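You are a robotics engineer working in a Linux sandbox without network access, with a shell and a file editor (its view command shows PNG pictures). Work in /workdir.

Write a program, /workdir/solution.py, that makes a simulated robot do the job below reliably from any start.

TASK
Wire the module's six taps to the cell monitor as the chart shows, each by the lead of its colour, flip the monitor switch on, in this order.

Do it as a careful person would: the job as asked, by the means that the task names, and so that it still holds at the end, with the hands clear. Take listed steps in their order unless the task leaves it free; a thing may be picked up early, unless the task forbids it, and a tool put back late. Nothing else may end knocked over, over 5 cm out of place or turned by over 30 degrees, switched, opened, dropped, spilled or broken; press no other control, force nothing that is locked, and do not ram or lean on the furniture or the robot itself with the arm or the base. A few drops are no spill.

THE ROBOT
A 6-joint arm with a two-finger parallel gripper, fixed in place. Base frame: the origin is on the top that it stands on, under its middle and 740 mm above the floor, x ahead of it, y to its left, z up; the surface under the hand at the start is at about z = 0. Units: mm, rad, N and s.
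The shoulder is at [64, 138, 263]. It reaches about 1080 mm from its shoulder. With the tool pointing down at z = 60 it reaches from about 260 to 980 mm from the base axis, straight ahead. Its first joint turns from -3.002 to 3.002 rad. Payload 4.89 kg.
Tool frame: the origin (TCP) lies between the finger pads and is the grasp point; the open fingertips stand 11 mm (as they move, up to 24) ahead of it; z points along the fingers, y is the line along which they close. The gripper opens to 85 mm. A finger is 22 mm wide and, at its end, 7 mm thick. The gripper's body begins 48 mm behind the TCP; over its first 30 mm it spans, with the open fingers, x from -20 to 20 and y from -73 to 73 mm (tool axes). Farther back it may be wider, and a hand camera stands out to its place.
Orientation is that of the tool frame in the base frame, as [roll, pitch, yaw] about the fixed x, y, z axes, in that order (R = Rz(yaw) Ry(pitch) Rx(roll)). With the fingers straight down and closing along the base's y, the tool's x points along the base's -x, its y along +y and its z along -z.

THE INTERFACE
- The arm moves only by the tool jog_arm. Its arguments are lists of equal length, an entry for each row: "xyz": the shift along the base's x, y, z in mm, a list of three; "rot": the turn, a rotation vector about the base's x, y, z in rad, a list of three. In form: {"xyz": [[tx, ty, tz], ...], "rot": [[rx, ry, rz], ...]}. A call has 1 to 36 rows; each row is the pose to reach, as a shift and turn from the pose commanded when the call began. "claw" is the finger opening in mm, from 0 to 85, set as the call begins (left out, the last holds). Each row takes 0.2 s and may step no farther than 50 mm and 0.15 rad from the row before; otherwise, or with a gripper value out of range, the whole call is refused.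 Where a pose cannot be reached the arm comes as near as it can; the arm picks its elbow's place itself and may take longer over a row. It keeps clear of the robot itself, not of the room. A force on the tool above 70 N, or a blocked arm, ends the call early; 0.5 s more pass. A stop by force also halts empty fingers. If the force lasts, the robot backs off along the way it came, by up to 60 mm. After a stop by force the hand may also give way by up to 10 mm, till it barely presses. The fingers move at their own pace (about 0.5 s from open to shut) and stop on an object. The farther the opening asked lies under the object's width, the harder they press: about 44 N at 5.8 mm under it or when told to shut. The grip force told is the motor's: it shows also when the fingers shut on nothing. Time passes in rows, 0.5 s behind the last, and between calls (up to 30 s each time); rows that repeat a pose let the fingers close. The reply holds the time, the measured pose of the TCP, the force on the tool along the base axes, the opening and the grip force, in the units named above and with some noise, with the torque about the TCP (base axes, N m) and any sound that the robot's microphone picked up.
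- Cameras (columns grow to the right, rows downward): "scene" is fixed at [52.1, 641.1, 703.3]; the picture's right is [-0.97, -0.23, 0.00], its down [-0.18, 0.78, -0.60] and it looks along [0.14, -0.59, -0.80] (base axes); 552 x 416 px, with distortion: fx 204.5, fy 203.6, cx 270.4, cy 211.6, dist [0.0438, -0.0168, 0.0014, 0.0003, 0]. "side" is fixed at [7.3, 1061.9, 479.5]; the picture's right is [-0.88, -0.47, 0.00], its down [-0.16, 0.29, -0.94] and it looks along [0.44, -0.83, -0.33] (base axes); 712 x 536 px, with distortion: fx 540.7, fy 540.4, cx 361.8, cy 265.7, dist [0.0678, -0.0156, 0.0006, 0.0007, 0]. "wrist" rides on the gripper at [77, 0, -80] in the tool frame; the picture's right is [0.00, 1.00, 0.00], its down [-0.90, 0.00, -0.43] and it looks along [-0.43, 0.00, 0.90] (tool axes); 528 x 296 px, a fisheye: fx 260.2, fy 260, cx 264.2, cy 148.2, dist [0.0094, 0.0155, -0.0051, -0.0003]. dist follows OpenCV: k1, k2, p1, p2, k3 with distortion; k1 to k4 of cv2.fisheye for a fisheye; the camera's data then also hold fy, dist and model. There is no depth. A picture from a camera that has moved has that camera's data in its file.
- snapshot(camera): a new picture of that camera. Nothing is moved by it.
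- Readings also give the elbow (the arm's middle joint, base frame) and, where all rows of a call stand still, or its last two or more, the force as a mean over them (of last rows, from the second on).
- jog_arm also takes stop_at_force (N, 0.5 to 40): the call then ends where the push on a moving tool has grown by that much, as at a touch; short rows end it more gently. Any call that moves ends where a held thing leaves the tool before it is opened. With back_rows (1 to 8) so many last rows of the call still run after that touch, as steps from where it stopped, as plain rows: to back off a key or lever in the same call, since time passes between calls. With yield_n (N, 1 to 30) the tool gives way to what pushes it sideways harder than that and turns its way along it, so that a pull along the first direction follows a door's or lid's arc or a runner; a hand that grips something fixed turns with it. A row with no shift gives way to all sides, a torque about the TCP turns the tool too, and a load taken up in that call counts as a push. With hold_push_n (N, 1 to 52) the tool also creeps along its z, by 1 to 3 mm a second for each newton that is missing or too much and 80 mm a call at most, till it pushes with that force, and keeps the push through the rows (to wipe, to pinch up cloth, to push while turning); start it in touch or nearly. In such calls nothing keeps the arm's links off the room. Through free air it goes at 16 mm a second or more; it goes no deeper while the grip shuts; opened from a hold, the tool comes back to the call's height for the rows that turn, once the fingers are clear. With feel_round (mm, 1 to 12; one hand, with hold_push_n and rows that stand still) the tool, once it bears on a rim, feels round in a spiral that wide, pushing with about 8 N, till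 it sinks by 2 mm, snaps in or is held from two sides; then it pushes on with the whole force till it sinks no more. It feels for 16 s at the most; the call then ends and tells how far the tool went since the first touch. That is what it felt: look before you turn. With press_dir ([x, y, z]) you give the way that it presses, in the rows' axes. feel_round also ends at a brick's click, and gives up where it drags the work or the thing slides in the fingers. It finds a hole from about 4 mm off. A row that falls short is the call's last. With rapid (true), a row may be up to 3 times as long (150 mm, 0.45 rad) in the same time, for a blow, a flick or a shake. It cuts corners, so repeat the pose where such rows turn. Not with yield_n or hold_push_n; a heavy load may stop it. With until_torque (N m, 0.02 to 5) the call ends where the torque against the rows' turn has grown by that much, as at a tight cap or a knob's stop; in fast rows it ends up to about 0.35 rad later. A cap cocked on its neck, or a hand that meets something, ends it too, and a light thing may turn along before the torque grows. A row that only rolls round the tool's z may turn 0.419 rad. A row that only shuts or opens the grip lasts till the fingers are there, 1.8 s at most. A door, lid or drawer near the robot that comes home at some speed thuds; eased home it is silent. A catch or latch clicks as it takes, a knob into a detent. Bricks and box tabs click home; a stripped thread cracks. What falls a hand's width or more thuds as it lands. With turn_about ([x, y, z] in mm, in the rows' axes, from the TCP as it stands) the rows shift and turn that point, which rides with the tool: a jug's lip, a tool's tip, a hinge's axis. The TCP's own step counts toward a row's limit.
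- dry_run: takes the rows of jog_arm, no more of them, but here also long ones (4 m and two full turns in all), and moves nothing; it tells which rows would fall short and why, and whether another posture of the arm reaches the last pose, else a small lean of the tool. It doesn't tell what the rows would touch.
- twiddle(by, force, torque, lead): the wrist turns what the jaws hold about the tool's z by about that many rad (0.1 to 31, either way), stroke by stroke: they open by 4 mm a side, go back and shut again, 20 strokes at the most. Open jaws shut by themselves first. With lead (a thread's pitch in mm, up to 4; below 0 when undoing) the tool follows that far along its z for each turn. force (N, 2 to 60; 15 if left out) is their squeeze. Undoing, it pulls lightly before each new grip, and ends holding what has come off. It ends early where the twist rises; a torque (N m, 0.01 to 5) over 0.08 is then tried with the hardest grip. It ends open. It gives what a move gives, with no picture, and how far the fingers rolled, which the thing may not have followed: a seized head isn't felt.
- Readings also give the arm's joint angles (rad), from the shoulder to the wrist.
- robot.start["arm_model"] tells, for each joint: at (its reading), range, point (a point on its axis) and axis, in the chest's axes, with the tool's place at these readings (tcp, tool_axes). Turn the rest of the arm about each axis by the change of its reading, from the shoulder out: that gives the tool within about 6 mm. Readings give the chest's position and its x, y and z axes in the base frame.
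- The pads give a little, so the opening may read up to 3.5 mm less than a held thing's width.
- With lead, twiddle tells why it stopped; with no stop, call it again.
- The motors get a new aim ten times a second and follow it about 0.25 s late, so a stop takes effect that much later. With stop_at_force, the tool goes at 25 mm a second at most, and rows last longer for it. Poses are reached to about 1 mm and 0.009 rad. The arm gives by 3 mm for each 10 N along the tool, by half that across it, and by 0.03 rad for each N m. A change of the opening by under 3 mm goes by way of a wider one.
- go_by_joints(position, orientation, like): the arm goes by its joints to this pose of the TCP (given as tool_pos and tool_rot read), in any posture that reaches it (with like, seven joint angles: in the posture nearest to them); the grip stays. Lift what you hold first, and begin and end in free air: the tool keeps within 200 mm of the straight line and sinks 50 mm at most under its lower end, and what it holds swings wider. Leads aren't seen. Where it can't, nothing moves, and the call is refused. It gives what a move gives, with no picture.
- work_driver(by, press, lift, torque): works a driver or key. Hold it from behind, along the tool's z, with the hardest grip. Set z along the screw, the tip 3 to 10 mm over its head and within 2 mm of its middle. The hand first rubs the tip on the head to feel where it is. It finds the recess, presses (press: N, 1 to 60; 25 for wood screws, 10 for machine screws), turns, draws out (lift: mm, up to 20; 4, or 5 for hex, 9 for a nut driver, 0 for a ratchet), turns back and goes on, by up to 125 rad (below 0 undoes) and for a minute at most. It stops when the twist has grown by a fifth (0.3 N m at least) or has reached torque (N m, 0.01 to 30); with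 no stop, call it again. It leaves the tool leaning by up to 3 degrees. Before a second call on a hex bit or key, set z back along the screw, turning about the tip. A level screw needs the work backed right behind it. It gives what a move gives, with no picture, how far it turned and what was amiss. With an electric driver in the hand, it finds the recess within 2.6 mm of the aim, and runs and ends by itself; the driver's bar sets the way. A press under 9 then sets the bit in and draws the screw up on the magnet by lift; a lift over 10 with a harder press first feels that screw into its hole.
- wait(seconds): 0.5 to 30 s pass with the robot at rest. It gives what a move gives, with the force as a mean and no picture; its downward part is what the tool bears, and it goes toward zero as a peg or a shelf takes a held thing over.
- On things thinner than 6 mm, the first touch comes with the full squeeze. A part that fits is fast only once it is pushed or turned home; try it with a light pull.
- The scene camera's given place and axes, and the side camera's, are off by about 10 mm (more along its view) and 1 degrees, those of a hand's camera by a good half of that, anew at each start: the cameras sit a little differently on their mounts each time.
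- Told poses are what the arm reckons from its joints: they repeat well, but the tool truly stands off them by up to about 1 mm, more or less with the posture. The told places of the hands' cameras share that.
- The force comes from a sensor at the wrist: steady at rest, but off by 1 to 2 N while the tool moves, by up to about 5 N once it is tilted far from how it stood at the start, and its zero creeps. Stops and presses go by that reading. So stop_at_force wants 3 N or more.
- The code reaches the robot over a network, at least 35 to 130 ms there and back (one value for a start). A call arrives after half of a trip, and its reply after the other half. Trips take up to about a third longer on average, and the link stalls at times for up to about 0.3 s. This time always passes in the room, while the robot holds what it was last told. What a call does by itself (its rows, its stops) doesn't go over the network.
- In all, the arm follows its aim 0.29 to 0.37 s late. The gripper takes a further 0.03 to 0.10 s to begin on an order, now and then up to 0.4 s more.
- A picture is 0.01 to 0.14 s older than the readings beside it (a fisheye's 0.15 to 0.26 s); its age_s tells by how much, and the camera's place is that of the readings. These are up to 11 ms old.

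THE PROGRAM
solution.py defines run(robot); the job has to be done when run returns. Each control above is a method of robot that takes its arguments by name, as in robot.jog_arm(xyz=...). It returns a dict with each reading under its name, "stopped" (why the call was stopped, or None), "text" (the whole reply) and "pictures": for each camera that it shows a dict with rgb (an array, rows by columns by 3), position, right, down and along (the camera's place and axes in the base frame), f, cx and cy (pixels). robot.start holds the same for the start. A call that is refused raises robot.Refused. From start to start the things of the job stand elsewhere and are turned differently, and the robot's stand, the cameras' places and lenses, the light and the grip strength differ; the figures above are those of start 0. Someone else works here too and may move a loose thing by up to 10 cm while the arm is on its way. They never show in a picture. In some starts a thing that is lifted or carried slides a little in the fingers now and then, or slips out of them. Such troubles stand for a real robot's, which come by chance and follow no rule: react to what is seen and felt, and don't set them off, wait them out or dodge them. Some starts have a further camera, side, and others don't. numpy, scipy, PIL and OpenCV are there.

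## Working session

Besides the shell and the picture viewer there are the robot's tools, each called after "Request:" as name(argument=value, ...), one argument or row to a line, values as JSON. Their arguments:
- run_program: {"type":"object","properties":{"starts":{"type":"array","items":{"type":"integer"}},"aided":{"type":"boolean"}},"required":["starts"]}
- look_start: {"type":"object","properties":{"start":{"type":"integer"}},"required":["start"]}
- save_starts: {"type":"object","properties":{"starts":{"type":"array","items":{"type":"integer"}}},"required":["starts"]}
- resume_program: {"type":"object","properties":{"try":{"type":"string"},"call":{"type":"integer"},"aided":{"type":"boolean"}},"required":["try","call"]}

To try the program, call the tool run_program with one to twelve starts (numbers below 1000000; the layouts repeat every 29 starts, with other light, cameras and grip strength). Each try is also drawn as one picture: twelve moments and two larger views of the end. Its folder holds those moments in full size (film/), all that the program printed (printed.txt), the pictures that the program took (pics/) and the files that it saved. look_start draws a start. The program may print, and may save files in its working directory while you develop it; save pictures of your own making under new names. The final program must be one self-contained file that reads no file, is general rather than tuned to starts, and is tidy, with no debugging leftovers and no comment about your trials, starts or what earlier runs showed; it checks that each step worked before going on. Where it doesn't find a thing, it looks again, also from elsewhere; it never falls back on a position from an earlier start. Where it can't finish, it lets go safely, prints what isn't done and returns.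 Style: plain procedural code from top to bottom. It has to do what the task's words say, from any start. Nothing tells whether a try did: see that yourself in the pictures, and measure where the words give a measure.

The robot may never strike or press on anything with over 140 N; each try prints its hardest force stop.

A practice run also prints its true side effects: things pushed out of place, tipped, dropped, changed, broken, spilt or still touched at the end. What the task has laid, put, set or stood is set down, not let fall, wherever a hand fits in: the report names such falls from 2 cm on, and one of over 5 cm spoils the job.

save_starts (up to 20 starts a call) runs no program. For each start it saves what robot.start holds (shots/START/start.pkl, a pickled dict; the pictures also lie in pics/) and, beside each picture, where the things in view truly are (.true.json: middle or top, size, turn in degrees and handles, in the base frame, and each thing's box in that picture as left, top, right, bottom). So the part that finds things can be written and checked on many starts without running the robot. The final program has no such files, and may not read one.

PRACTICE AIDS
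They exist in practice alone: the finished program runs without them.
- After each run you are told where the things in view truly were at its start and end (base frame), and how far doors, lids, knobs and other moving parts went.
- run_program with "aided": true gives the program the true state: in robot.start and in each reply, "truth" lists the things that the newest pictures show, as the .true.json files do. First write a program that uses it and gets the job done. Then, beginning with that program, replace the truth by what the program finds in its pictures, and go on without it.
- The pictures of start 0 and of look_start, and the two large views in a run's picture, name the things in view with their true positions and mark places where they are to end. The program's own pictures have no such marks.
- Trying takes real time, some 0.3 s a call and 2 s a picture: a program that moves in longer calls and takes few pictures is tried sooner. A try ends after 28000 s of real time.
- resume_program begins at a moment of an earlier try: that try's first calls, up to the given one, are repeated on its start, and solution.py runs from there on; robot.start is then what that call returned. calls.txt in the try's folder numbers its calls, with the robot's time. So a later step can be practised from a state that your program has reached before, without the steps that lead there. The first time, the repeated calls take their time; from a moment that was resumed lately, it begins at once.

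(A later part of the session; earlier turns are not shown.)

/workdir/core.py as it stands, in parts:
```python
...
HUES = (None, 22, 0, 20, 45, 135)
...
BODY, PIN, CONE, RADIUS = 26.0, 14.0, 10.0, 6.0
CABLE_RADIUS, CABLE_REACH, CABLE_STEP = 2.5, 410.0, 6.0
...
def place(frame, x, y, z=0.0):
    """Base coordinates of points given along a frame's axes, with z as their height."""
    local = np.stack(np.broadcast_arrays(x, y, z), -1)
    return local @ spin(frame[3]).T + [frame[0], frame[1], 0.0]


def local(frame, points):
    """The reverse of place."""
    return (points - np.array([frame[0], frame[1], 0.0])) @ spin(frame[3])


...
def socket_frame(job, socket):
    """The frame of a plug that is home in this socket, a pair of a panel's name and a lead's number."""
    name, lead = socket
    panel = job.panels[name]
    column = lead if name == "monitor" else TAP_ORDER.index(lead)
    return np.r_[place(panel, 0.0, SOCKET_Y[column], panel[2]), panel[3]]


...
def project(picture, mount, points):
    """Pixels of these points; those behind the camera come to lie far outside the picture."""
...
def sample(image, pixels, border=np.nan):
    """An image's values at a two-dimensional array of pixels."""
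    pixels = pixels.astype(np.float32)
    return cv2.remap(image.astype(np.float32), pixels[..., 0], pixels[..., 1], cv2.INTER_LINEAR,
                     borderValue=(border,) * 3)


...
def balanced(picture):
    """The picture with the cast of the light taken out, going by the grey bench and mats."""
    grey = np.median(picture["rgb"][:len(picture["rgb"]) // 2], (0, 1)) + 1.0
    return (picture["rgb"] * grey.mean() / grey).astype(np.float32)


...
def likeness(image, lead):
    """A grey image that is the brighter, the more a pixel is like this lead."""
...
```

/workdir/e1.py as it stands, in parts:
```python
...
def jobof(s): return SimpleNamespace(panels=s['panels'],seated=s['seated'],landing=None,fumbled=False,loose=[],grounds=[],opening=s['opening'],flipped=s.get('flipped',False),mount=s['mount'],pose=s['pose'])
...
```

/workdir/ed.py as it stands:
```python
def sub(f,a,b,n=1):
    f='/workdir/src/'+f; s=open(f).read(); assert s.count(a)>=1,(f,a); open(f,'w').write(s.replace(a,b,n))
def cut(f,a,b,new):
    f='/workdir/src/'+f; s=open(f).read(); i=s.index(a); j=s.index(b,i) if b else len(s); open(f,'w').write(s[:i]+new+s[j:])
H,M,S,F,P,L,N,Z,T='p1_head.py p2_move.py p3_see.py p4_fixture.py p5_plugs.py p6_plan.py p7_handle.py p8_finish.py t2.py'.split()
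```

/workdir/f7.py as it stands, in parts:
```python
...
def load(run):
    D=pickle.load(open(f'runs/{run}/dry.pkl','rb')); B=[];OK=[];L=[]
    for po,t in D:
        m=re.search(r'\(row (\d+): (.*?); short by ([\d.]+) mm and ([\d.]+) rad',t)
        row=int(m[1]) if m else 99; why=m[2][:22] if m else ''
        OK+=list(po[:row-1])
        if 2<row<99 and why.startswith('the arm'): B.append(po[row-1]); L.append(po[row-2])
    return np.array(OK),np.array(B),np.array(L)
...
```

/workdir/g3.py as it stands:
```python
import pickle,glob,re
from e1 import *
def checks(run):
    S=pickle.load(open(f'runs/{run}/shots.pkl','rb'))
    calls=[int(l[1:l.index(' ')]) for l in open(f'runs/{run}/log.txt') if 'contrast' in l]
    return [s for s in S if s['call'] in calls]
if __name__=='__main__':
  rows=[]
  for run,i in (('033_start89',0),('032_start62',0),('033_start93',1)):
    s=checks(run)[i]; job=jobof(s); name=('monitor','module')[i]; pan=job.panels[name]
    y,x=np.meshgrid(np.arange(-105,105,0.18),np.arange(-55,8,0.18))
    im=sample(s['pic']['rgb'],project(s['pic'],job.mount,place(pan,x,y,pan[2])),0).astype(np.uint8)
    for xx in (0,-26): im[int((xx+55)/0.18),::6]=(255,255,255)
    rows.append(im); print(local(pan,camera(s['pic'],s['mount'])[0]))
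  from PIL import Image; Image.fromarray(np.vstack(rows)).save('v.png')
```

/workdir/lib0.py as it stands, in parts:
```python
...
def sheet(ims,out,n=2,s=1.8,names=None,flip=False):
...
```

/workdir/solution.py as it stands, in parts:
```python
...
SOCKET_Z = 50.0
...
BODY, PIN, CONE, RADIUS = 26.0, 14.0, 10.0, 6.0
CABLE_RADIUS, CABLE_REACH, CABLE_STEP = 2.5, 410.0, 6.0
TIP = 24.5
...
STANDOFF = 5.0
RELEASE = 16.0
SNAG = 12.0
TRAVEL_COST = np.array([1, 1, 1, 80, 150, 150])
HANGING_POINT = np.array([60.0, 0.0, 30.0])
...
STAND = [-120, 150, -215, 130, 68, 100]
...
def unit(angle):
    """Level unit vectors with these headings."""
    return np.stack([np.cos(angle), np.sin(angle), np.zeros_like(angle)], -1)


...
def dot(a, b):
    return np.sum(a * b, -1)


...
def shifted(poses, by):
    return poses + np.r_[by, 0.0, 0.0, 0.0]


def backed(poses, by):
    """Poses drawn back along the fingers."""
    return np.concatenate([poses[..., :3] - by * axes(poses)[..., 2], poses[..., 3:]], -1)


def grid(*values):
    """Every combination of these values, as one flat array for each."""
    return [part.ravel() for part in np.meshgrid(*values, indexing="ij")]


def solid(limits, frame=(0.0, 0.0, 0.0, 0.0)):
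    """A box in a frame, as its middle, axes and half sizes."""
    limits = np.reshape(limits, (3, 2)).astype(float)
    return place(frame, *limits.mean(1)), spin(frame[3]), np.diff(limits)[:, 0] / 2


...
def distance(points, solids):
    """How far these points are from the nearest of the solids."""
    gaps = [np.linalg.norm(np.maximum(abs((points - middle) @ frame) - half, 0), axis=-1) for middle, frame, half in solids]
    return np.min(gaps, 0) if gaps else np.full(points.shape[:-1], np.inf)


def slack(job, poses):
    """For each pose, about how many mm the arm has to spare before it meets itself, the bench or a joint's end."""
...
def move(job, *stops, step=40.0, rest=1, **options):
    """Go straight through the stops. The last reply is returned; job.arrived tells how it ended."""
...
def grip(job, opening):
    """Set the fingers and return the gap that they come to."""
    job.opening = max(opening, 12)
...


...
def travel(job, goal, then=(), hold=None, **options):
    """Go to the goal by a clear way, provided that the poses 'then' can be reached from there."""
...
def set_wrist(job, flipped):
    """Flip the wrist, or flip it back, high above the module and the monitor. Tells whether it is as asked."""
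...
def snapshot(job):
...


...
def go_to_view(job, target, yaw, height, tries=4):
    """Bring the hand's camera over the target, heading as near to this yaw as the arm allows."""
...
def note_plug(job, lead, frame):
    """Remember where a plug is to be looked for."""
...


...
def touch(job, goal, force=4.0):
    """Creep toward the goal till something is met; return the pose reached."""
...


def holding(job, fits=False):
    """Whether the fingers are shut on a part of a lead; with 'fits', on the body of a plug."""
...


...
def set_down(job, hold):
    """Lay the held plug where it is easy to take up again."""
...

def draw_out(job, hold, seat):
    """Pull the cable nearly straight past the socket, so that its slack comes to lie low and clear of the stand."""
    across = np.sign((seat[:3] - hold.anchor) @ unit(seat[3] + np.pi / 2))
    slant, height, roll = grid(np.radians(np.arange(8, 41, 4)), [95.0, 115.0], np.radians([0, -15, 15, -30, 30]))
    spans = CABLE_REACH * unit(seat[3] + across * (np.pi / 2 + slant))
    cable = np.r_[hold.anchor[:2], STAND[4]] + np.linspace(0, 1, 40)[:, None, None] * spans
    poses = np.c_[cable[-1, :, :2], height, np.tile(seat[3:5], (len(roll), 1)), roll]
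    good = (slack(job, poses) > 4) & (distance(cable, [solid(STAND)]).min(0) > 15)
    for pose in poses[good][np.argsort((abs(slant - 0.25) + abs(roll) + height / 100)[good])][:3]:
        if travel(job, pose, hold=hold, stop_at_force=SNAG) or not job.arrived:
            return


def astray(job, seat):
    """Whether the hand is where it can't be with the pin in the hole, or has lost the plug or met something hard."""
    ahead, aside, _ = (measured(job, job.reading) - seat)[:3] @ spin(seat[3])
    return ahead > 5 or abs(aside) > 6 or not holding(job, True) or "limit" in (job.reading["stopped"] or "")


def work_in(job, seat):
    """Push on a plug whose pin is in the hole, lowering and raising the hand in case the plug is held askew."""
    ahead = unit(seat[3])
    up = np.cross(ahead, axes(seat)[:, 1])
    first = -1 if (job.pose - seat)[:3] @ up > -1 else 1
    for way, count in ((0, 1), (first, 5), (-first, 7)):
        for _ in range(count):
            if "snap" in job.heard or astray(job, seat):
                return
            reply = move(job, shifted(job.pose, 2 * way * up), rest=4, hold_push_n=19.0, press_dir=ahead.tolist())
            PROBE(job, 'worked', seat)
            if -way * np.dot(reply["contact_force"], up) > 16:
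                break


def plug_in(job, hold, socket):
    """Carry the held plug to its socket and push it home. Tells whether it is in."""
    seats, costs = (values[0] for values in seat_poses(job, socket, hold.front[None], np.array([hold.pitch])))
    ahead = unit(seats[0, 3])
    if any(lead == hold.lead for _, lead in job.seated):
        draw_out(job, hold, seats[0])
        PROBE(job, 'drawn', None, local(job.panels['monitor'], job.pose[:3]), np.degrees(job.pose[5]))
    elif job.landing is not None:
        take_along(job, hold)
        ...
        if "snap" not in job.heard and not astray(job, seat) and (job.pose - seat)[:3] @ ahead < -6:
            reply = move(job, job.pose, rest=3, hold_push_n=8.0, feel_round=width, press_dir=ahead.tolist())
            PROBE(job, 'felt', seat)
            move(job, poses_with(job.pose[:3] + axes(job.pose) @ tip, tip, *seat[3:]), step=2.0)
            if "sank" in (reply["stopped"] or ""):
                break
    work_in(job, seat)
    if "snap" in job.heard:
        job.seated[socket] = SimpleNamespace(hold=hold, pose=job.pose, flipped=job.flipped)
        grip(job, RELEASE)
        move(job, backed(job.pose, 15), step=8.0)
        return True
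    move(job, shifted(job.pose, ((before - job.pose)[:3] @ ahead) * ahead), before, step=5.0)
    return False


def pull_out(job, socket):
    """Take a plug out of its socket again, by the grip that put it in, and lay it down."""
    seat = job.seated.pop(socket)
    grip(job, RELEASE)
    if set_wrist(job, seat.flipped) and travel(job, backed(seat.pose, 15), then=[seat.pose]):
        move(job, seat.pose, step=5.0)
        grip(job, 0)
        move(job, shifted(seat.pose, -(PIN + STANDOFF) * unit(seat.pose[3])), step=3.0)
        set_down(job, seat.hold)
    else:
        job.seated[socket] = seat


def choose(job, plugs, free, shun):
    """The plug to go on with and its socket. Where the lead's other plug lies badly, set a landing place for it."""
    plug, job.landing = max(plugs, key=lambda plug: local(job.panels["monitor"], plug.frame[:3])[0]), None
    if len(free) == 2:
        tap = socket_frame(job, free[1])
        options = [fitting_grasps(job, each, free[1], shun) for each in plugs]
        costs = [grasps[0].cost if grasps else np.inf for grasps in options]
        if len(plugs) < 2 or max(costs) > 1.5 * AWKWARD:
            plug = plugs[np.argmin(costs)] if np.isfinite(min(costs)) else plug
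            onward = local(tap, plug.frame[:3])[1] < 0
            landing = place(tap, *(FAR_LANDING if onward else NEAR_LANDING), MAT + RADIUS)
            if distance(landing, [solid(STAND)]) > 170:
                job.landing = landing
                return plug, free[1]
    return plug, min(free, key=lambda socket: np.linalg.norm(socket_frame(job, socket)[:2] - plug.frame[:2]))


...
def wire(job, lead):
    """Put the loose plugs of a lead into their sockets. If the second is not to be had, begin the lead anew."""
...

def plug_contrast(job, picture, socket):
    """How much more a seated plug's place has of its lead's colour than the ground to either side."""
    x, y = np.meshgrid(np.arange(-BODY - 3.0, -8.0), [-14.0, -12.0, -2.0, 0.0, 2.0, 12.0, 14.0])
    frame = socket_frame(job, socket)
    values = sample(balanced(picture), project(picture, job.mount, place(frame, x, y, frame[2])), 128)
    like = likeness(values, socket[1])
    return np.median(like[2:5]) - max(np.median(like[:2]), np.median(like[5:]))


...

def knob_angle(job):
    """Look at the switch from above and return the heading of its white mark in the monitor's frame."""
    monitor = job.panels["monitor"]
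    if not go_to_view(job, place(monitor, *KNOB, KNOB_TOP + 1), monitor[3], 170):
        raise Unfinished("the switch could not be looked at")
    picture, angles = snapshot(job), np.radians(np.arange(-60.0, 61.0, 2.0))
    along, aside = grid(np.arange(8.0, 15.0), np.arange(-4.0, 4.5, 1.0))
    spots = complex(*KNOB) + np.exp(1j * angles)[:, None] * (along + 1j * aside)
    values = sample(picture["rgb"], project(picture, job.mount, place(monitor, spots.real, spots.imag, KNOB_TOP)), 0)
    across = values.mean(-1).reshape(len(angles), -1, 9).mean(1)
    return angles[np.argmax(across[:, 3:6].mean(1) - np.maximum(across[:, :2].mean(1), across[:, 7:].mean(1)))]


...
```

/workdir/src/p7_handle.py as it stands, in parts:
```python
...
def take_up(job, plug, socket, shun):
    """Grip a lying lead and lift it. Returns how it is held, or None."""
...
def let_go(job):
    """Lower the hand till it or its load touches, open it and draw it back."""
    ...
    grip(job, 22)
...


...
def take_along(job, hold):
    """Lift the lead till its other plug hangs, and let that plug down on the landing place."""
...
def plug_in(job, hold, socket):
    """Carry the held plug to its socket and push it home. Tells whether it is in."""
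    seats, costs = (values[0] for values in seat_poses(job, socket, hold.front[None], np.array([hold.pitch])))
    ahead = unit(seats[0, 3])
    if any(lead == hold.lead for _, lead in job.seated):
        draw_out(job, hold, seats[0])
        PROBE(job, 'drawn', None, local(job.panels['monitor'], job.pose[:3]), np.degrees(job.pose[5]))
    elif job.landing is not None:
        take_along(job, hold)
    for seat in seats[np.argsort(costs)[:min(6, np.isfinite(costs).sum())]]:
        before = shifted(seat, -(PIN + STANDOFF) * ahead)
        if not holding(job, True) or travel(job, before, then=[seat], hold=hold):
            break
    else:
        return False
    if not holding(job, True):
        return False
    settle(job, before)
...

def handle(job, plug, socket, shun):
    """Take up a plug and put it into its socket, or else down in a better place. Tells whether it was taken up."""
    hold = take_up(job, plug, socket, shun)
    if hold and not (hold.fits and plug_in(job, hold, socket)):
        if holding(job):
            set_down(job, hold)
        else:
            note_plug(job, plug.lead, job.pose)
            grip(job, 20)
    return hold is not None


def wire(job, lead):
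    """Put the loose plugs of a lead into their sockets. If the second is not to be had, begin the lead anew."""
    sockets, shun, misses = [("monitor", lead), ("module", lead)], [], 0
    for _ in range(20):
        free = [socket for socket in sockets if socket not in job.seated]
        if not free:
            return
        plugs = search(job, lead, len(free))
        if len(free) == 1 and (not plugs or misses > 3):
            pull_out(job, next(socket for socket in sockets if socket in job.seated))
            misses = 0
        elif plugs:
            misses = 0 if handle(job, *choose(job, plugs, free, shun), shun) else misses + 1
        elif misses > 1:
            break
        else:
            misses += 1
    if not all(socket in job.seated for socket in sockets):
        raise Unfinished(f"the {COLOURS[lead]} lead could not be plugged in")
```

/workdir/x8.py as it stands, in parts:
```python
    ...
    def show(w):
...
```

```bash
cd /workdir && cat > g4.py <<'E'
from g3 import *
MODE=sys.argv[1]
def plug_gap(job, picture, socket):
    frame = socket_frame(job, socket)
    x, y = np.meshgrid(np.arange(-54.0, -12.0, 0.25), np.arange(-11.0, 11.1, 0.25))
    view = sample(balanced(picture), project(picture, job.mount, place(frame, x, y, frame[2])), 128)
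    if MODE=='a': view = likeness(view, socket[1])
    elif MODE=='b': view = view @ np.cos(np.radians(HUES[socket[1]] - np.array([0, 120, 240]))) if socket[1] else -view.mean(-1)
    else:
        fg=np.median(view[(abs(y)<4)&(x>-26)],0); bg=np.median(view[(abs(y)>8)],0); view=view@(fg-bg)
    radius = np.interp(-x, [BODY, BODY + 0.1, BODY + CONE, BODY + CONE + 0.1], [RADIUS, 4.5, 3, CABLE_RADIUS])
    scores = np.max([cv2.matchTemplate(view.astype(np.float32), cv2.GaussianBlur(np.clip(4*(radius+e-abs(y)),0,1).astype(np.float32), (0, 0), 3)[8:-8, 56:-12], cv2.TM_CCOEFF_NORMED) for e in np.arange(-1,1.1,0.125)],0)
    return scores.max(), 14 - 0.25 * scores.max(0).argmax()
np.set_printoptions(precision=2); A=[]
for d in sorted(glob.glob('runs/03[23]_start*')):
    run=d[5:]; C=checks(run)
    if len(C)!=2: continue
    R=np.array([plug_gap(jobof(s),s['pic'],(n,l)) for s,n in zip(C,('monitor','module')) for l in range(6)]); A.append(R[:,1])
    if len(sys.argv)>2: print(run[4:].ljust(9),' '.join(f'{v:5.2f}' for v in R[:,1]),' min',R[:,0].min().round(2),R[:,0].argmin())
A=np.array(A); print(MODE,np.median(A,0),np.median(abs(A-np.median(A,0)),0))
E
for m in a b; do python g4.py $m; done; python g4.py c v
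```

```text
a [ 1.5  -0.25  0.   -0.25 -0.25 -0.25  1.25  0.    0.   -0.25  0.   -0.25] [0.75 0.25 0.25 0.25 0.5  0.25 0.25 0.25 0.25 0.25 0.25 0.25]
b [ 1.25 -0.25 -0.25  0.   -0.25 -0.75  0.75 -0.25  0.   -0.5   0.   -0.5 ] [0.5  0.5  0.25 0.25 0.25 0.25 0.25 0.25 0.25 0.25 0.25 0.25]
start30    7.75  9.75 -0.50 -0.50 -1.00  1.75  0.75  8.00 -0.75 -0.75 -0.50  0.75  min 0.84 1
start58    0.75 -2.50 -0.75  0.00 -0.50  0.50  0.50  8.25 -0.50 -0.50  1.50  0.50  min 0.84 1
start61    7.75  8.00 -0.25 -0.25 -0.50  8.00  1.00  8.75 -0.25  0.75  0.00  8.50  min 0.79 1
start62    0.75  2.25 -0.25  0.25 -0.25  8.25  1.00  8.50  0.00 -0.50  0.50  9.00  min 0.85 1
start65    7.75  8.50 -0.50 -0.50 -0.50  0.25  0.50  8.75 -0.25 -0.75  0.00  7.50  min 0.84 1
start66    1.50  0.00 -0.25  0.00 -0.25  1.00  1.00  8.25 -0.50  0.00  0.00  0.00  min 0.86 1
start72    0.50  3.50  0.00  0.00  0.00  0.50  0.25  8.00  1.00  0.00  0.00  1.50  min 0.87 1
start74    6.75  8.00 -0.75 -0.25  0.00  1.50  0.75  0.75  0.00  0.25  0.75  1.50  min 0.84 1
start75    0.25 -0.25  0.00  0.00 -0.50  0.25  0.50  7.50 -0.50 -0.50  0.25  0.00  min 0.88 7
start76    1.25  8.25 -0.25  0.00 -1.00  8.00  0.75  8.75 -0.50  0.25  0.00  8.50  min 0.88 7
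start101   0.75  1.25 10.25  0.50  4.00  1.25  0.25  8.00 -1.00 -0.50 -0.25  0.75  min 0.87 1
start104   1.00  0.25  0.00 -0.25 -0.25  1.50  1.25  8.00 -0.50 -0.50  0.50  1.00  min 0.87 1
start112   1.00  0.25  0.00  0.50  0.00  0.25  0.50  0.25 -0.50 -0.25 -0.25  0.50  min 0.87 1
start114   0.75  0.00 -0.50  0.00  0.00  0.00  0.75  8.75 -0.50 -0.25  0.00  0.75  min 0.85 1
start89    0.75  0.50 -0.50  0.25  1.50  1.00  0.75  5.50 -0.50 -0.75 -0.50  0.25  min 0.86 1
start92    2.50  9.25 -0.50  0.00 -0.25  0.75  1.00  8.25 -0.75 -0.75  0.25  2.00  min 0.85 1
start93    0.75  1.50 -0.25  0.25 -0.25  0.25  0.25  8.25 -0.50  0.75  0.00  0.50  min 0.86 1
start96    6.50  0.00 -3.00  6.25 -3.00  0.50  0.50  8.00  0.00 -0.25  0.25  0.50  min 0.77 2
start97    1.25  8.75 -0.25  0.50 -0.25  7.50  1.00  8.50 -0.50 -0.50 -0.25  1.50  min 0.84 1
c [ 1.    1.5  -0.25  0.   -0.25  1.    0.75  8.25 -0.5  -0.5   0.    0.75] [0.25 1.75 0.25 0.25 0.25 0.75 0.25 0.25 0.   0.25 0.25 0.75]
```

```bash
cd /workdir && sed -i "s|    radius = np.interp|    view = view - np.median(view[abs(y[:,0])>8.5],0); view = view / np.maximum(np.percentile(view,92,axis=0),0.05) if 'n' in MODE else view\n    radius = np.interp|; s/MODE=='a'/'a' in MODE/; s/MODE=='b'/'b' in MODE/" g4.py; python g4.py a; python g4.py b;  python g4.py bn; python g4.py an v
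```

```text
a [ 6.   -0.25  0.   -0.25 -0.25 -0.25  1.75  0.    0.   -0.25  0.   -0.25] [1.25 0.25 0.25 0.25 0.5  0.25 0.75 0.25 0.25 0.25 0.25 0.25]
b [ 6.5   0.   -0.25  0.   -0.25 -0.75  1.25 -0.25 -0.25 -0.5   0.   -0.5 ] [2.25 0.5  0.25 0.   0.25 0.25 0.25 0.25 0.25 0.25 0.25 0.25]
bn [ 2.   -0.5  -0.5  -0.5  -0.25 -1.    1.   -0.5  -0.5  -0.75 -0.5  -0.75] [1.   0.5  0.25 0.25 0.5  0.25 0.25 0.25 0.25 0.25 0.25 0.25]
start30    7.00  0.50 -0.50 -0.50 -0.75 -0.75  6.25 -0.25 -0.50 -0.50 -0.25  0.00  min 0.88 6
start58    6.50 -0.50 -0.50  0.00 -0.75 -1.00  1.25  0.00 -0.25 -0.50  1.00  0.00  min 0.89 6
start61    7.75 -0.75  0.00 -0.25 -0.25 -0.50  7.00  0.75  0.25  1.50  1.00  0.25  min 0.88 0
start62    0.75  0.50  0.00 -0.25 -0.75 -0.25  1.25  0.25  0.00 -0.25  0.50 -0.25  min 0.89 6
start65    7.00 -0.75 -0.50 -0.50 -0.75 -1.50  6.50 -0.50  0.00 -0.25 -0.25 -0.25  min 0.88 6
start66    1.75 -0.25 -0.25  0.00  0.50 -0.75  1.50  0.25  0.00  0.25 -0.25 -0.50  min 0.88 6
start72    6.25 -0.25  0.00  0.00 -0.25 -0.25  1.00 -0.25  0.75  0.00 -0.25  0.00  min 0.87 6
start74    6.50 -1.25 -0.50 -0.50 -0.50  0.00  1.50  0.00 -0.50  0.00  0.00  0.25  min 0.88 6
start75    1.00 -1.00 -0.25 -0.25 -0.50 -0.75  6.50 -0.25 -0.25 -0.50 -0.50 -1.00  min 0.9 6
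start76    6.75  0.00  0.00  0.25 -0.50 -0.50  1.25  0.25 -0.25  1.00  0.25  0.00  min 0.87 6
start101   7.00 -1.00 10.50 -0.25  5.00 -0.50  1.50 -0.50 -0.50 -0.50 -0.75 -0.25  min 0.86 2
start104   1.25 -0.25  0.00 -0.25 -0.25 -0.50  2.00  0.00  0.00 -0.25  0.25 -0.75  min 0.91 6
start112   1.50 -0.25  0.00  0.00 -0.25 -0.50  0.50 -0.75 -0.75 -0.75 -0.25 -0.50  min 0.9 0
start114   6.75 -0.50 -0.25  0.00  0.00 -1.50  7.00 -0.50 -0.25 -0.50  0.00  0.00  min 0.89 0
start89    7.75 -0.50 -0.25  0.25  1.75 -0.25  1.50  0.00 -0.25 -0.75 -0.25 -0.50  min 0.89 6
start92    8.25  0.50 -0.50 -0.25 -0.25 -0.50  1.75 -0.25 -0.50 -0.25  0.00  0.25  min 0.88 6
start93    1.25  0.50  0.00  0.25  0.00 -0.25  1.50 -0.25 -0.25  1.00  0.00 -0.25  min 0.88 6
start96    6.00 -2.25 -3.00  6.75 -3.00 -0.75  1.25 -0.25 -0.25 -0.75 -0.25 -0.25  min 0.79 2
start97    7.75 -0.25  0.00  0.50  0.50 -0.75  7.50  0.00 -0.25 -0.25  0.25  0.00  min 0.87 6
an [ 6.5  -0.25 -0.25  0.   -0.25 -0.5   1.5  -0.25 -0.25 -0.25  0.   -0.25] [1.25 0.5  0.25 0.25 0.25 0.25 0.25 0.25 0.25 0.25 0.25 0.25]
```

```bash
cd /workdir && cat > g4.py <<'E'
from g3 import *
def plug_gap(job, picture, socket, lo, hi, E, sub):
    frame = socket_frame(job, socket)
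    x, y = np.meshgrid(np.arange(-54.0, -12.0, 0.25), np.arange(-11.0, 11.1, 0.25))
    view = sample(balanced(picture), project(picture, job.mount, place(frame, x, y, frame[2])), 128)
    view = likeness(view, socket[1]) if not sub or socket[1] else -view.mean(-1)
    ground, plug = np.median(view[abs(y) > 8]), np.median(view[abs(y) < 2])
    view = np.clip((view-ground)/max(plug-ground,0.05),lo,hi)
    radius = np.interp(-x, [BODY, BODY + 0.1, BODY + CONE, BODY + CONE + 0.1], [RADIUS, 4.5, 3, CABLE_RADIUS])
    scores = np.max([cv2.matchTemplate(view.astype(np.float32), cv2.GaussianBlur(np.clip(4*(radius+e-abs(y)),0,1).astype(np.float32), (0, 0), 2)[8:-8, 56:-12], cv2.TM_CCOEFF_NORMED) for e in np.arange(-E,E+.01,0.25)],0)
    return scores.max(), 14 - 0.25 * scores.max(0).argmax()
np.set_printoptions(precision=2)
D=[(d[5:],checks(d[5:])) for d in sorted(glob.glob('runs/03[23]_start*'))]; D=[d for d in D if len(d[1])==2]
def go(*P,v=0):
  A=[]
  for run,C in D:
    R=np.array([plug_gap(jobof(s),s['pic'],(n,l),*P) for s,n in zip(C,('monitor','module')) for l in range(6)]); A.append(R[:,1])
    if v: print(run[4:].ljust(9),' '.join(f'{v:5.2f}' for v in R[:,1]),' min',R[:,0].min().round(2),R[:,0].argmin())
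  A=np.array(A); print(P,np.median(A,0),np.sort(abs(A-np.median(A,0)),0)[-4])
if __name__=='__main__':
  for P in [(0.2,0.8,1,0),(0.2,0.8,1,1),(0.3,0.7,0.75,0),(0.1,0.6,1,0),(0.1,0.6,1,1),(0.4,0.8,1,1)]: go(*P)
E
python g4.py
```

```text
(0.2, 0.8, 1, 0) [ 0.   -0.5  -0.25 -0.25 -0.5  -0.75  0.25  0.   -0.25 -0.5  -0.25 -0.5 ] [0.5  1.   0.75 0.5  1.   0.5  0.5  0.5  0.5  0.5  0.5  0.25]
(0.2, 0.8, 1, 1) [ 0.25 -0.5  -0.25 -0.25 -0.5  -0.75  0.5   0.   -0.25 -0.5  -0.25 -0.5 ] [0.75 1.   0.75 0.5  1.   0.5  0.5  0.5  0.5  0.5  0.5  0.25]
(0.3, 0.7, 0.75, 0) [ 0.   -0.25 -0.25 -0.25 -0.5  -0.75  0.   -0.25 -0.25 -0.5  -0.25 -0.5 ] [0.5  0.75 0.75 0.5  0.75 0.5  0.5  0.25 0.5  0.5  0.5  0.25]
(0.1, 0.6, 1, 0) [ 0.25 -0.25 -0.5  -0.25 -0.25 -0.75  0.5   0.   -0.25 -0.25  0.   -0.25] [0.75 0.5  0.75 0.5  0.5  0.25 0.5  0.5  0.25 0.5  0.75 0.5 ]
(0.1, 0.6, 1, 1) [ 0.75 -0.25 -0.5  -0.25 -0.25 -0.75  0.75  0.   -0.25 -0.25  0.   -0.25] [1.25 0.5  0.75 0.5  0.5  0.25 0.5  0.5  0.25 0.5  0.75 0.5 ]
(0.4, 0.8, 1, 1) [ 0.   -0.25 -0.5  -0.25 -0.25 -0.75  0.25 -0.25 -0.25 -0.5  -0.25 -0.5 ] [0.75 0.5  0.75 0.5  0.75 0.25 0.5  0.25 0.5  0.5  0.5  0.5 ]
```

```bash
cd /workdir && python -c "
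from g4 import *
go(0.3,0.7,0.75,0,v=1)
S=pickle.load(open('runs/033_start89/shots.pkl','rb'))
for s in S[1:4]:
    print([round(float(plug_gap(jobof(s),s['pic'],(n,l),0.3,0.7,0.75,0)[0]),2) for n in ('monitor','module') for l in range(6)])
"
```

```text
start30    0.50  0.50 -0.75 -0.75 -1.25 -0.75  0.25 -0.50 -0.75 -0.75 -0.50 -0.25  min 0.89 0
start58   -0.25 -0.25 -1.00 -0.25 -0.75 -1.25 -0.25  0.00 -0.25 -0.75  0.75 -0.75  min 0.93 0
start61    2.00 -1.25 -0.50 -0.50 -0.75 -0.50  0.25  0.25  0.25  0.50 -0.25 -0.50  min 0.88 0
start62    0.00  0.50  0.00 -0.25 -0.50 -0.75  0.00  0.50  0.25 -0.50  0.50 -0.50  min 0.94 0
start65   -0.50 -0.50 -0.25 -0.25 -1.00 -1.50 -0.25 -0.25  0.00 -0.75 -0.25 -1.00  min 0.93 0
start66    0.25  0.00  0.00 -0.25 -0.25 -1.00 -0.75  0.00 -0.25  0.00 -0.25 -0.75  min 0.94 0
start72   -0.25  0.00  0.00  0.00 -0.25 -0.50  0.00 -0.25  0.50 -0.25 -0.25 -0.50  min 0.94 0
start74   -0.50 -1.00 -0.25 -0.75  0.00  0.25  0.25 -0.25 -0.25 -0.25  0.00  0.25  min 0.92 0
start75   -0.25 -1.00  0.00 -0.50 -1.00 -0.75 -0.50 -0.25 -0.25 -0.75 -0.25 -1.25  min 0.96 0
start76    0.50 -0.25 -0.25 -0.50 -1.25 -0.75  0.00 -0.25  0.25  0.50  0.25 -0.50  min 0.92 0
start101   0.00 -0.50 10.00  0.25  4.50 -0.75 -0.75 -0.75 -0.75 -0.50 -0.75 -0.75  min 0.83 2
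start104   0.00  0.50  0.25 -0.25 -0.25 -0.75  0.50  0.00  0.50 -0.25  0.25 -0.50  min 0.96 0
start112   0.00  0.25  0.00  0.00 -0.25 -1.00 -0.25 -0.50 -0.75 -0.75 -0.75 -0.75  min 0.96 0
start114   0.00 -0.50 -0.25  0.00 -0.25 -1.50  0.50 -0.25 -0.25 -0.50 -0.25 -0.50  min 0.94 0
start89   -0.25 -0.50 -1.00  0.25  1.50 -0.75  0.25 -0.50 -0.50 -0.75 -0.50 -0.75  min 0.93 0
start92    1.25  0.75 -0.75 -0.75 -0.50 -0.75  0.75  0.00 -0.75 -0.50  0.00 -0.50  min 0.91 0
start93   -0.50  0.50 -0.25  0.00 -0.75 -1.00 -0.25 -0.25 -0.25  0.75 -0.25 -0.75  min 0.96 0
start96   -1.75 -1.00 -3.00  6.50 -3.00 -1.00  0.50 -0.50 -0.25 -0.75 -0.25 -0.25  min 0.79 2
start97    0.50 -0.75 -0.75 -0.25  0.00 -0.50  0.25  0.00 -0.75 -0.50  0.25 -0.75  min 0.92 6
(0.3, 0.7, 0.75, 0) [ 0.   -0.25 -0.25 -0.25 -0.5  -0.75  0.   -0.25 -0.25 -0.5  -0.25 -0.5 ] [0.5  0.75 0.75 0.5  0.75 0.5  0.5  0.25 0.5  0.5  0.5  0.25]
[0.29, 0.1, 0.1, 0.1, 0.07, 0.0, -0.03, 0.0, 0.0, 0.12, 0.0, 0.0]
[0.32, 0.0, 0.0, 0.0, 0.04, 0.0, 0.3, 0.12, 0.14, 0.11, 0.14, 0.0]
[0.34, 0.13, 0.0, -0.02, 0.0, 0.0, 0.28, 0.0, 0.11, 0.0, 0.1, 0.02]
```

```bash
cd /workdir && python - <<'E'
from ed import *
cut(Z,"def plug_contrast(","def knob_angle(",'''def plug_gap(job, picture, socket):
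    """How far a plug stands out of its socket, going by its shoulder and cone; infinite if it doesn't show."""
    frame = socket_frame(job, socket)
    x, y = np.meshgrid(np.arange(-54.0, -12.0, 0.25), np.arange(-11.0, 11.1, 0.25))
    view = likeness(sample(balanced(picture), project(picture, job.mount, place(frame, x, y, frame[2])), 128), socket[1])
    ground, plug = np.median(view[abs(y) > 8]), np.median(view[abs(y) < 2])
    view = np.clip((view - ground) / max(plug - ground, 0.05), 0.3, 0.7).astype(np.float32)
    radius = np.interp(-x, [BODY, BODY + 0.1, BODY + CONE, BODY + CONE + 0.1], [RADIUS, 4.5, 3, CABLE_RADIUS])
    shapes = [cv2.GaussianBlur(np.clip(4 * (radius + more - abs(y)), 0, 1).astype(np.float32), (0, 0), 2)
              for more in np.linspace(-0.75, 0.75, 7)]
    scores = np.max([cv2.matchTemplate(view, shape[8:-8, 56:-12], cv2.TM_CCOEFF_NORMED) for shape in shapes], (0, 1))
    return 14 - 0.25 * scores.argmax() if scores.max() > 0.85 else np.inf


def check_plugs(job):
    """Look at both panels. Feel for each plug that no view shows fully home: push it in, or strike it off."""
    set_wrist(job, False)
    doubtful = dict.fromkeys(job.seated, np.inf)
    for name, panel in job.panels.items():
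        for turn in (0.0, 0.6, -0.6):
            sockets = [socket for socket in doubtful if socket[0] == name]
            if sockets and go_to_view(job, place(panel, -45.0, 0.0, SOCKET_Z + 10), panel[3] + turn, 210):
                picture = snapshot(job)
                PROBE(job, 'contrast', None, [float(plug_gap(job, picture, socket)) for socket in sockets])
                doubtful.update({socket: min(doubtful[socket], plug_gap(job, picture, socket)) for socket in sockets})
                doubtful = {socket: gap for socket, gap in doubtful.items() if gap > 1.1}
    for socket, gap in doubtful.items():
        seat = grip_seated(job, socket, gap if np.isfinite(gap) else 0.0)
        if seat and holding(job):
            push_home(job, seat.hold, socket)
        elif seat:
            release(job)


''')
cut(N,'''        job.seated[socket] = SimpleNamespace(hold=hold''','''    move(job, shifted(job.pose, ((before''','''        push_home(job, hold, socket)
        return True
''')
sub(N,"def plug_in(job, hold, socket):",'''def release(job):
    """Open the fingers at a socket and draw them back."""
    grip(job, RELEASE)
    move(job, backed(job.pose, 15), step=8.0)


def push_home(job, hold, socket):
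    """Push the held plug the last bit into its socket, note it as seated and let it go."""
    move(job, job.pose, rest=5, hold_push_n=PUSH, press_dir=unit(job.panels[socket[0]][3]).tolist())
    PROBE(job, 'home', None, round(float(np.dot(job.reading['contact_force'], unit(job.pose[3]))),1))
    job.seated[socket] = SimpleNamespace(hold=hold, pose=job.pose, flipped=job.flipped)
    release(job)


def plug_in(job, hold, socket):''')
sub(N,"hold_push_n=19.0","hold_push_n=PUSH")
sub(H,"SNAG = 12.0\n","SNAG, PUSH = 8.0, 19.0\n")
cut(N,"def pull_out(job, socket):","def choose(",'''def grip_seated(job, socket, gap):
    """Grip a plug that stands out of its socket by this gap as it was gripped before, and strike it off.

    Returns what was noted of it, or None if the hand can't get there.
    """
    seat = job.seated.pop(socket)
    pose = shifted(seat.pose, -gap * unit(seat.pose[3]))
    grip(job, RELEASE)
    if set_wrist(job, seat.flipped) and travel(job, backed(pose, 15), then=[pose]):
        move(job, pose, step=5.0, rest=2, stop_at_force=SNAG)
        if job.arrived:
            grip(job, 0)
            return seat
        release(job)
    job.seated[socket] = seat
    return None


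def pull_out(job, socket):
    """Take a plug out of its socket again and lay it down."""
    seat = grip_seated(job, socket, 0.0)
    if seat:
        move(job, shifted(job.pose, -(PIN + STANDOFF) * unit(seat.pose[3])), step=3.0)
        set_down(job, seat.hold)


''')
cut(N,"def draw_out(job, hold, seat):","def astray(",'''def draw_out(job, hold, seat):
    """Pull the cable straight past the socket, so that its slack comes to lie low and clear of the stand."""
    across = np.sign((seat[:3] - hold.anchor) @ unit(seat[3] + np.pi / 2))
    slant, height, roll = grid(np.radians(np.arange(8, 41, 4)), [95.0, 115.0], np.radians([0, -15, 15, -30, 30]))
    ways = unit(seat[3] + across * (np.pi / 2 + slant))
    cable = np.r_[hold.anchor[:2], STAND[4]] + np.linspace(0, CABLE_REACH, 40)[:, None, None] * ways
    poses = np.c_[cable[-1, :, :2], height, np.tile(seat[3:5], (len(roll), 1)), roll]
    tauts = poses + np.c_[ways, ways * 0] * (CABLE_LENGTH - CABLE_REACH)
    good = (np.minimum(slack(job, poses), slack(job, tauts)) > 4) & (distance(cable, [solid(STAND)]).min(0) > 15)
    for k in np.flatnonzero(good)[np.argsort((abs(slant - 0.25) + abs(roll) + height / 100)[good])][:3]:
        if travel(job, poses[k], then=[tauts[k]], hold=hold, stop_at_force=SNAG):
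            PROBE(job, 'reach', None, None)
            touch(job, tauts[k])
            PROBE(job, 'taut', None, np.linalg.norm(job.pose[:3] - hold.anchor), job.reading['contact_force'], job.arrived)
            move(job, poses[k], step=10.0)
            return
        if not job.arrived:
            return


''')
sub(H,"CABLE_RADIUS, CABLE_REACH, CABLE_STEP = 2.5, 410.0, 6.0","CABLE_RADIUS, CABLE_LENGTH, CABLE_REACH, CABLE_STEP = 2.5, 460.0, 410.0, 6.0")
E
cat > x9.py <<'E'
_P=PROBE
def PROBE(job,what,seat,*more):
    if what in('reach','taut'): snapshot(job); job.robot.snapshot(camera='scene')
    _P(job,what,seat,*more)
def test(job):
    job.opening=22; job.seated[('monitor',5)]=None
    note_plug(job,5,np.r_[place(job.panels['monitor'],56.8,-215.,14),job.panels['monitor'][3]+0.38])
    wire(job,5); mon=job.panels['monitor']
    go_to_view(job,place(mon,-70.,-30.,50.),mon[3],210); snapshot(job)
    go_to_view(job,place(mon,-60.,100.,50.),mon[3],380); snapshot(job)
E
sed -i "s/s=S\[-1\]$/s=S[-1]/; s/job.robot.snapshot(camera='scene')/job.robot.r.snapshot(camera='scene')/" x9.py; python mkres.py 033_start101 325 x9.py; python -c "import ast;ast.parse(open('solution.py').read())"
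```

```text
(no output)
```

Request:
resume_program(
  try="033_start101",
  call=325,
)

```text
start 101: the program ran to its end; ended at 700 s after 35 calls; force stops 0; side effects: none; picture: runs/035_start101/film.png
truly, at the start (base frame, mm): black lead middle [618.0, 293.0, 10.0]; black plug middle [507.0, 210.0, 14.0], turned 135.0 degrees; black plug middle [536.0, 182.0, 14.0], turned 135.0 degrees; brown lead middle [720.0, 192.0, 10.0]; brown plug middle [610.0, 109.0, 14.0], turned 135.0 degrees; brown plug middle [638.0, 81.0, 14.0], turned 135.0 degrees; red lead middle [669.0, 243.0, 10.0]; red plug middle [559.0, 159.0, 14.0], turned 135.0 degrees; red plug middle [587.0, 131.0, 14.0], turned 135.0 degrees; orange lead middle [36.0, -405.0, 10.0]; orange plug middle [119.0, -294.0, 14.0], turned -45.0 degrees; orange plug middle [147.0, -322.0, 14.0], turned -45.0 degrees; yellow lead middle [-15.0, -354.0, 10.0]; yellow plug middle [68.0, -243.0, 14.0], turned -45.0 degrees; yellow plug middle [96.0, -272.0, 14.0], turned -45.0 degrees; green lead middle [87.0, -456.0, 10.0]
truly, at the end (base frame, mm): black lead middle [310.0, 47.0, 21.0]; black plug middle [312.0, -125.0, 50.0], turned -133.0 degrees; black plug middle [481.0, 59.0, 50.0], turned -132.0 degrees; brown lead middle [268.0, -10.0, 27.0]; brown plug middle [288.0, -150.0, 50.0], turned 46.0 degrees; brown plug middle [412.0, -17.0, 50.0], turned -132.0 degrees; red lead middle [300.0, -14.0, 34.0]; red plug middle [265.0, -174.0, 50.0], turned -134.0 degrees; red plug middle [457.0, 33.0, 50.0], turned -132.0 degrees; orange lead middle [247.0, -49.0, 36.0]; orange plug middle [389.0, -41.0, 50.0], turned 47.0 degrees; orange plug middle [243.0, -200.0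, 50.0], turned -133.0 degrees; yellow lead middle [269.0, -55.0, 45.0]; yellow plug middle [220.0, -225.0, 50.0], turned 47.0 degrees; yellow plug middle [435.0, 9.0, 50.0], turned -132.0 degrees; green lead middle [265.0, -128.0, 47.0]
```

```bash
cd /workdir; cut -c1-170 runs/035_start101/log.txt; python - <<'E'
import pickle,glob
from e1 import *
S=pickle.load(open('runs/035_start101/shots.pkl','rb'))
print([s['call'] for s in S])
sheet([s['pic']['rgb'] for s in S[1:]],'v.png',s=1.25)
E
ls runs/035_start101/pics
```

```text
[328 625s] search green [([57.9, -217.6, 19.6], 0.86)] truth 
[332 631s]  hover ([58.6, -217.3, 20.1], 0.87, 'd', 22, 'ypr', [0.0, 3.0, 0.0], 'cost', 1.5, '', '')
[334 636s]    ground 7.6 9.5
[337 641s]  take_up True gap 11.5
[340 671s]    reach None
[342 676s]    taut 450.33332167762774 [-1.7, -3.3, -0.9] False
[343 678s]    drawn [-148.96  309.13   95.  ] 0.0
[348 685s]    before [-18.3   0.4   0.3] F [-0.  0.  0.] gap 11.2 
[349 688s]    pushed [ 0.5  1.  -0.4] F [-1.  1. -1.] gap 11.2 
[350 690s]    home -19.3
[352 694s]  plug_in ('module', 5) True roll -6
[328, 332, 340, 342, 348, 355, 358]
375_wrist.json
375_wrist.png
379_wrist.json
379_wrist.png
388_wrist.json
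388_wrist.png
389_scene.json
389_scene.png
391_wrist.json
391_wrist.png
392_scene.json
392_scene.png
398_wrist.json
398_wrist.png
405_wrist.json
405_wrist.png
408_wrist.json
408_wrist.png
```

View /workdir/v.png

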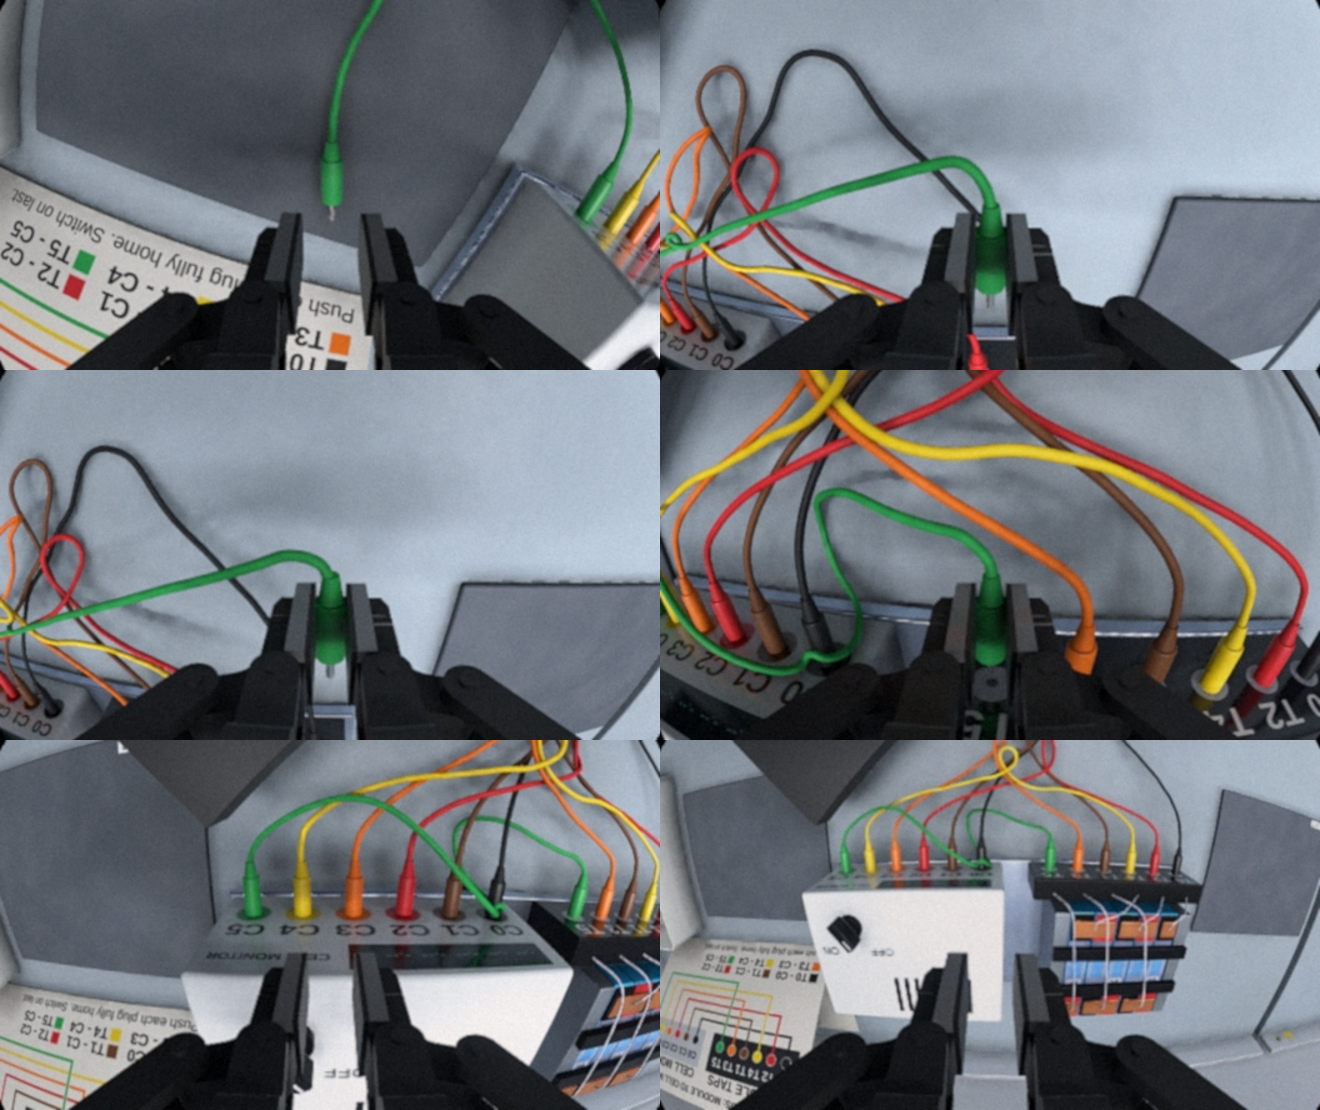

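```bash
cd /workdir && python - <<'E'
from ed import *
cut(N,"def draw_out(job, hold, seat):","def astray(",'''def bearings_past(job, hold, socket):
    """Headings from a lead's seated plug past the socket of its held one that are clear of the stand, best first."""
    home = socket_frame(job, socket)
    across = np.sign((home[:3] - hold.anchor) @ unit(home[3] + np.pi / 2))
    bearings = home[3] + across * np.radians(90 + np.array([16, 12, 20, 8, 24, 28, 32, 36, 40]))
    cable = np.r_[hold.anchor[:2], STAND[4]] + np.linspace(0, CABLE_REACH, 40)[:, None, None] * unit(bearings)
    return bearings[distance(cable, [solid(STAND)]).min(0) > 15]


def draw_out(job, hold, socket):
    """Pull the cable nearly straight past the socket, so that its slack comes to lie low and clear of the stand."""
    roll, height, bearing = grid(np.radians([0, -15, 15, -30, 30]), [95.0, 115.0], bearings_past(job, hold, socket))
    spots = hold.anchor[:2] + CABLE_REACH * unit(bearing)[:, :2]
    poses = np.c_[spots, height, np.tile([job.panels[socket[0]][3], hold.pitch], (len(roll), 1)), roll]
    for pose in poses[slack(job, poses) > 4][:3]:
        if travel(job, pose, hold=hold, stop_at_force=SNAG) or not job.arrived:
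            return


def untwist(job, hold, socket):
    """Where a plug has to pass over its own cable by the stand, lay it down beyond its socket first; tell if so.

    That move twists the cable, which would rear up against the stand. Let go with the cable straight, the plug spins.
    """
    onward = socket_frame(job, socket)[:3] - hold.anchor
    if distance(hold.anchor, [solid(STAND)]) > 70 or (hold.origin[:3] - hold.anchor) @ onward > onward @ onward / 2:
        return False
    for bearing in bearings_past(job, hold, socket):
        way = unit(bearing)
        pose = np.r_[hold.anchor[:2] + CABLE_REACH * way[:2], 80.0, bearing, hold.pitch, 0]
        taut, down = shifted(pose, 75 * way), shifted(pose, 40 * way - [0, 0, 60])
        if slack(job, np.array([pose, taut, down])).min() > 4:
            if travel(job, pose, then=[taut, down], hold=hold, stop_at_force=SNAG):
                touch(job, taut)
                PROBE(job, 'taut', None, np.linalg.norm(job.pose[:3] - hold.anchor), job.reading['contact_force'], job.arrived)
                move(job, shifted(job.pose, -12 * way))
                note_plug(job, hold.lead, job.pose)
                let_go(job)
                return True
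    return False


''')
sub(H,"CABLE_RADIUS, CABLE_LENGTH, CABLE_REACH, CABLE_STEP = 2.5, 460.0, 410.0, 6.0","CABLE_RADIUS, CABLE_REACH, CABLE_STEP = 2.5, 410.0, 6.0")
cut(N,'''    if any(lead == hold.lead for _, lead in job.seated):
        draw_out''','''    for seat in seats[np.argsort''','')
cut(N,"def handle(job, plug, socket, shun):","def wire(",'''def handle(job, plug, socket, shun):
    """Take up a plug and put it into its socket, or else down in a better place. Tells whether it was taken up."""
    hold = take_up(job, plug, socket, shun)
    if hold is None:
        return False
    if hold.fits and any(lead == hold.lead for _, lead in job.seated):
        if untwist(job, hold, socket):
            return True
        draw_out(job, hold, socket)
        PROBE(job, 'drawn', None, local(job.panels['monitor'], job.pose[:3]), np.degrees(job.pose[5]))
    elif hold.fits and job.landing is not None:
        take_along(job, hold)
    if not (hold.fits and plug_in(job, hold, socket)):
        if holding(job):
            set_down(job, hold)
        else:
            note_plug(job, plug.lead, job.pose)
            grip(job, 20)
    return True


''')
E
sed -n '/^def plug_in/,/^def grip_seated/p' src/p7_handle.py; python mkres.py 033_start101 325 x9.py
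```

```text
def plug_in(job, hold, socket):
    """Carry the held plug to its socket and push it home. Tells whether it is in."""
    seats, costs = (values[0] for values in seat_poses(job, socket, hold.front[None], np.array([hold.pitch])))
    ahead = unit(seats[0, 3])
    for seat in seats[np.argsort(costs)[:min(6, np.isfinite(costs).sum())]]:
        before = shifted(seat, -(PIN + STANDOFF) * ahead)
        if not holding(job, True) or travel(job, before, then=[seat], hold=hold):
            break
    else:
        return False
    if not holding(job, True):
        return False
    settle(job, before)
    PROBE(job, 'before', seat, socket, hold)
    job.heard.discard("snap")
    touch(job, shifted(job.pose, (PIN + STANDOFF + 10) * ahead), 15.0)
    PROBE(job, 'pushed', seat)
    tip = hold.front + PIN * along_plug(hold.pitch)
    for width in (4, 7):
        if "snap" not in job.heard and not astray(job, seat) and (job.pose - seat)[:3] @ ahead < -6:
            reply = move(job, job.pose, rest=3, hold_push_n=8.0, feel_round=width, press_dir=ahead.tolist())
            PROBE(job, 'felt', seat)
            move(job, poses_with(job.pose[:3] + axes(job.pose) @ tip, tip, *seat[3:]), step=2.0)
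            if "sank" in (reply["stopped"] or ""):
                break
    work_in(job, seat)
    if "snap" in job.heard:
        push_home(job, hold, socket)
        return True
    move(job, shifted(job.pose, ((before - job.pose)[:3] @ ahead) * ahead), before, step=5.0)
    return False


def grip_seated(job, socket, gap):
```

Request:
resume_program(
  try="033_start101",
  call=325,
)

```text
start 101: the program ran to its end; ended at 750 s after 60 calls; force stops 0; side effects: none; picture: runs/036_start101/film.png
truly, at the start (base frame, mm): black lead middle [618.0, 293.0, 10.0]; black plug middle [507.0, 210.0, 14.0], turned 135.0 degrees; black plug middle [536.0, 182.0, 14.0], turned 135.0 degrees; brown lead middle [720.0, 192.0, 10.0]; brown plug middle [610.0, 109.0, 14.0], turned 135.0 degrees; brown plug middle [638.0, 81.0, 14.0], turned 135.0 degrees; red lead middle [669.0, 243.0, 10.0]; red plug middle [559.0, 159.0, 14.0], turned 135.0 degrees; red plug middle [587.0, 131.0, 14.0], turned 135.0 degrees; orange lead middle [36.0, -405.0, 10.0]; orange plug middle [119.0, -294.0, 14.0], turned -45.0 degrees; orange plug middle [147.0, -322.0, 14.0], turned -45.0 degrees; yellow lead middle [-15.0, -354.0, 10.0]; yellow plug middle [68.0, -243.0, 14.0], turned -45.0 degrees; yellow plug middle [96.0, -272.0, 14.0], turned -45.0 degrees; green lead middle [87.0, -456.0, 10.0]
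truly, at the end (base frame, mm): black lead middle [310.0, 47.0, 21.0]; black plug middle [312.0, -125.0, 50.0], turned -133.0 degrees; black plug middle [481.0, 59.0, 50.0], turned -132.0 degrees; brown lead middle [268.0, -10.0, 27.0]; brown plug middle [288.0, -150.0, 50.0], turned 46.0 degrees; brown plug middle [412.0, -17.0, 50.0], turned -132.0 degrees; red lead middle [301.0, -14.0, 34.0]; red plug middle [265.0, -174.0, 50.0], turned -134.0 degrees; red plug middle [457.0, 33.0, 50.0], turned -132.0 degrees; orange lead middle [246.0, -49.0, 36.0]; orange plug middle [389.0, -41.0, 50.0], turned 48.0 degrees; orange plug middle [243.0, -200.0, 50.0], turned -133.0 degrees; yellow lead middle [268.0, -54.0, 44.0]; yellow plug middle [220.0, -225.0, 50.0], turned 47.0 degrees; yellow plug middle [435.0, 9.0, 50.0], turned -132.0 degrees; green lead middle [242.0, -71.0, 47.0]
```

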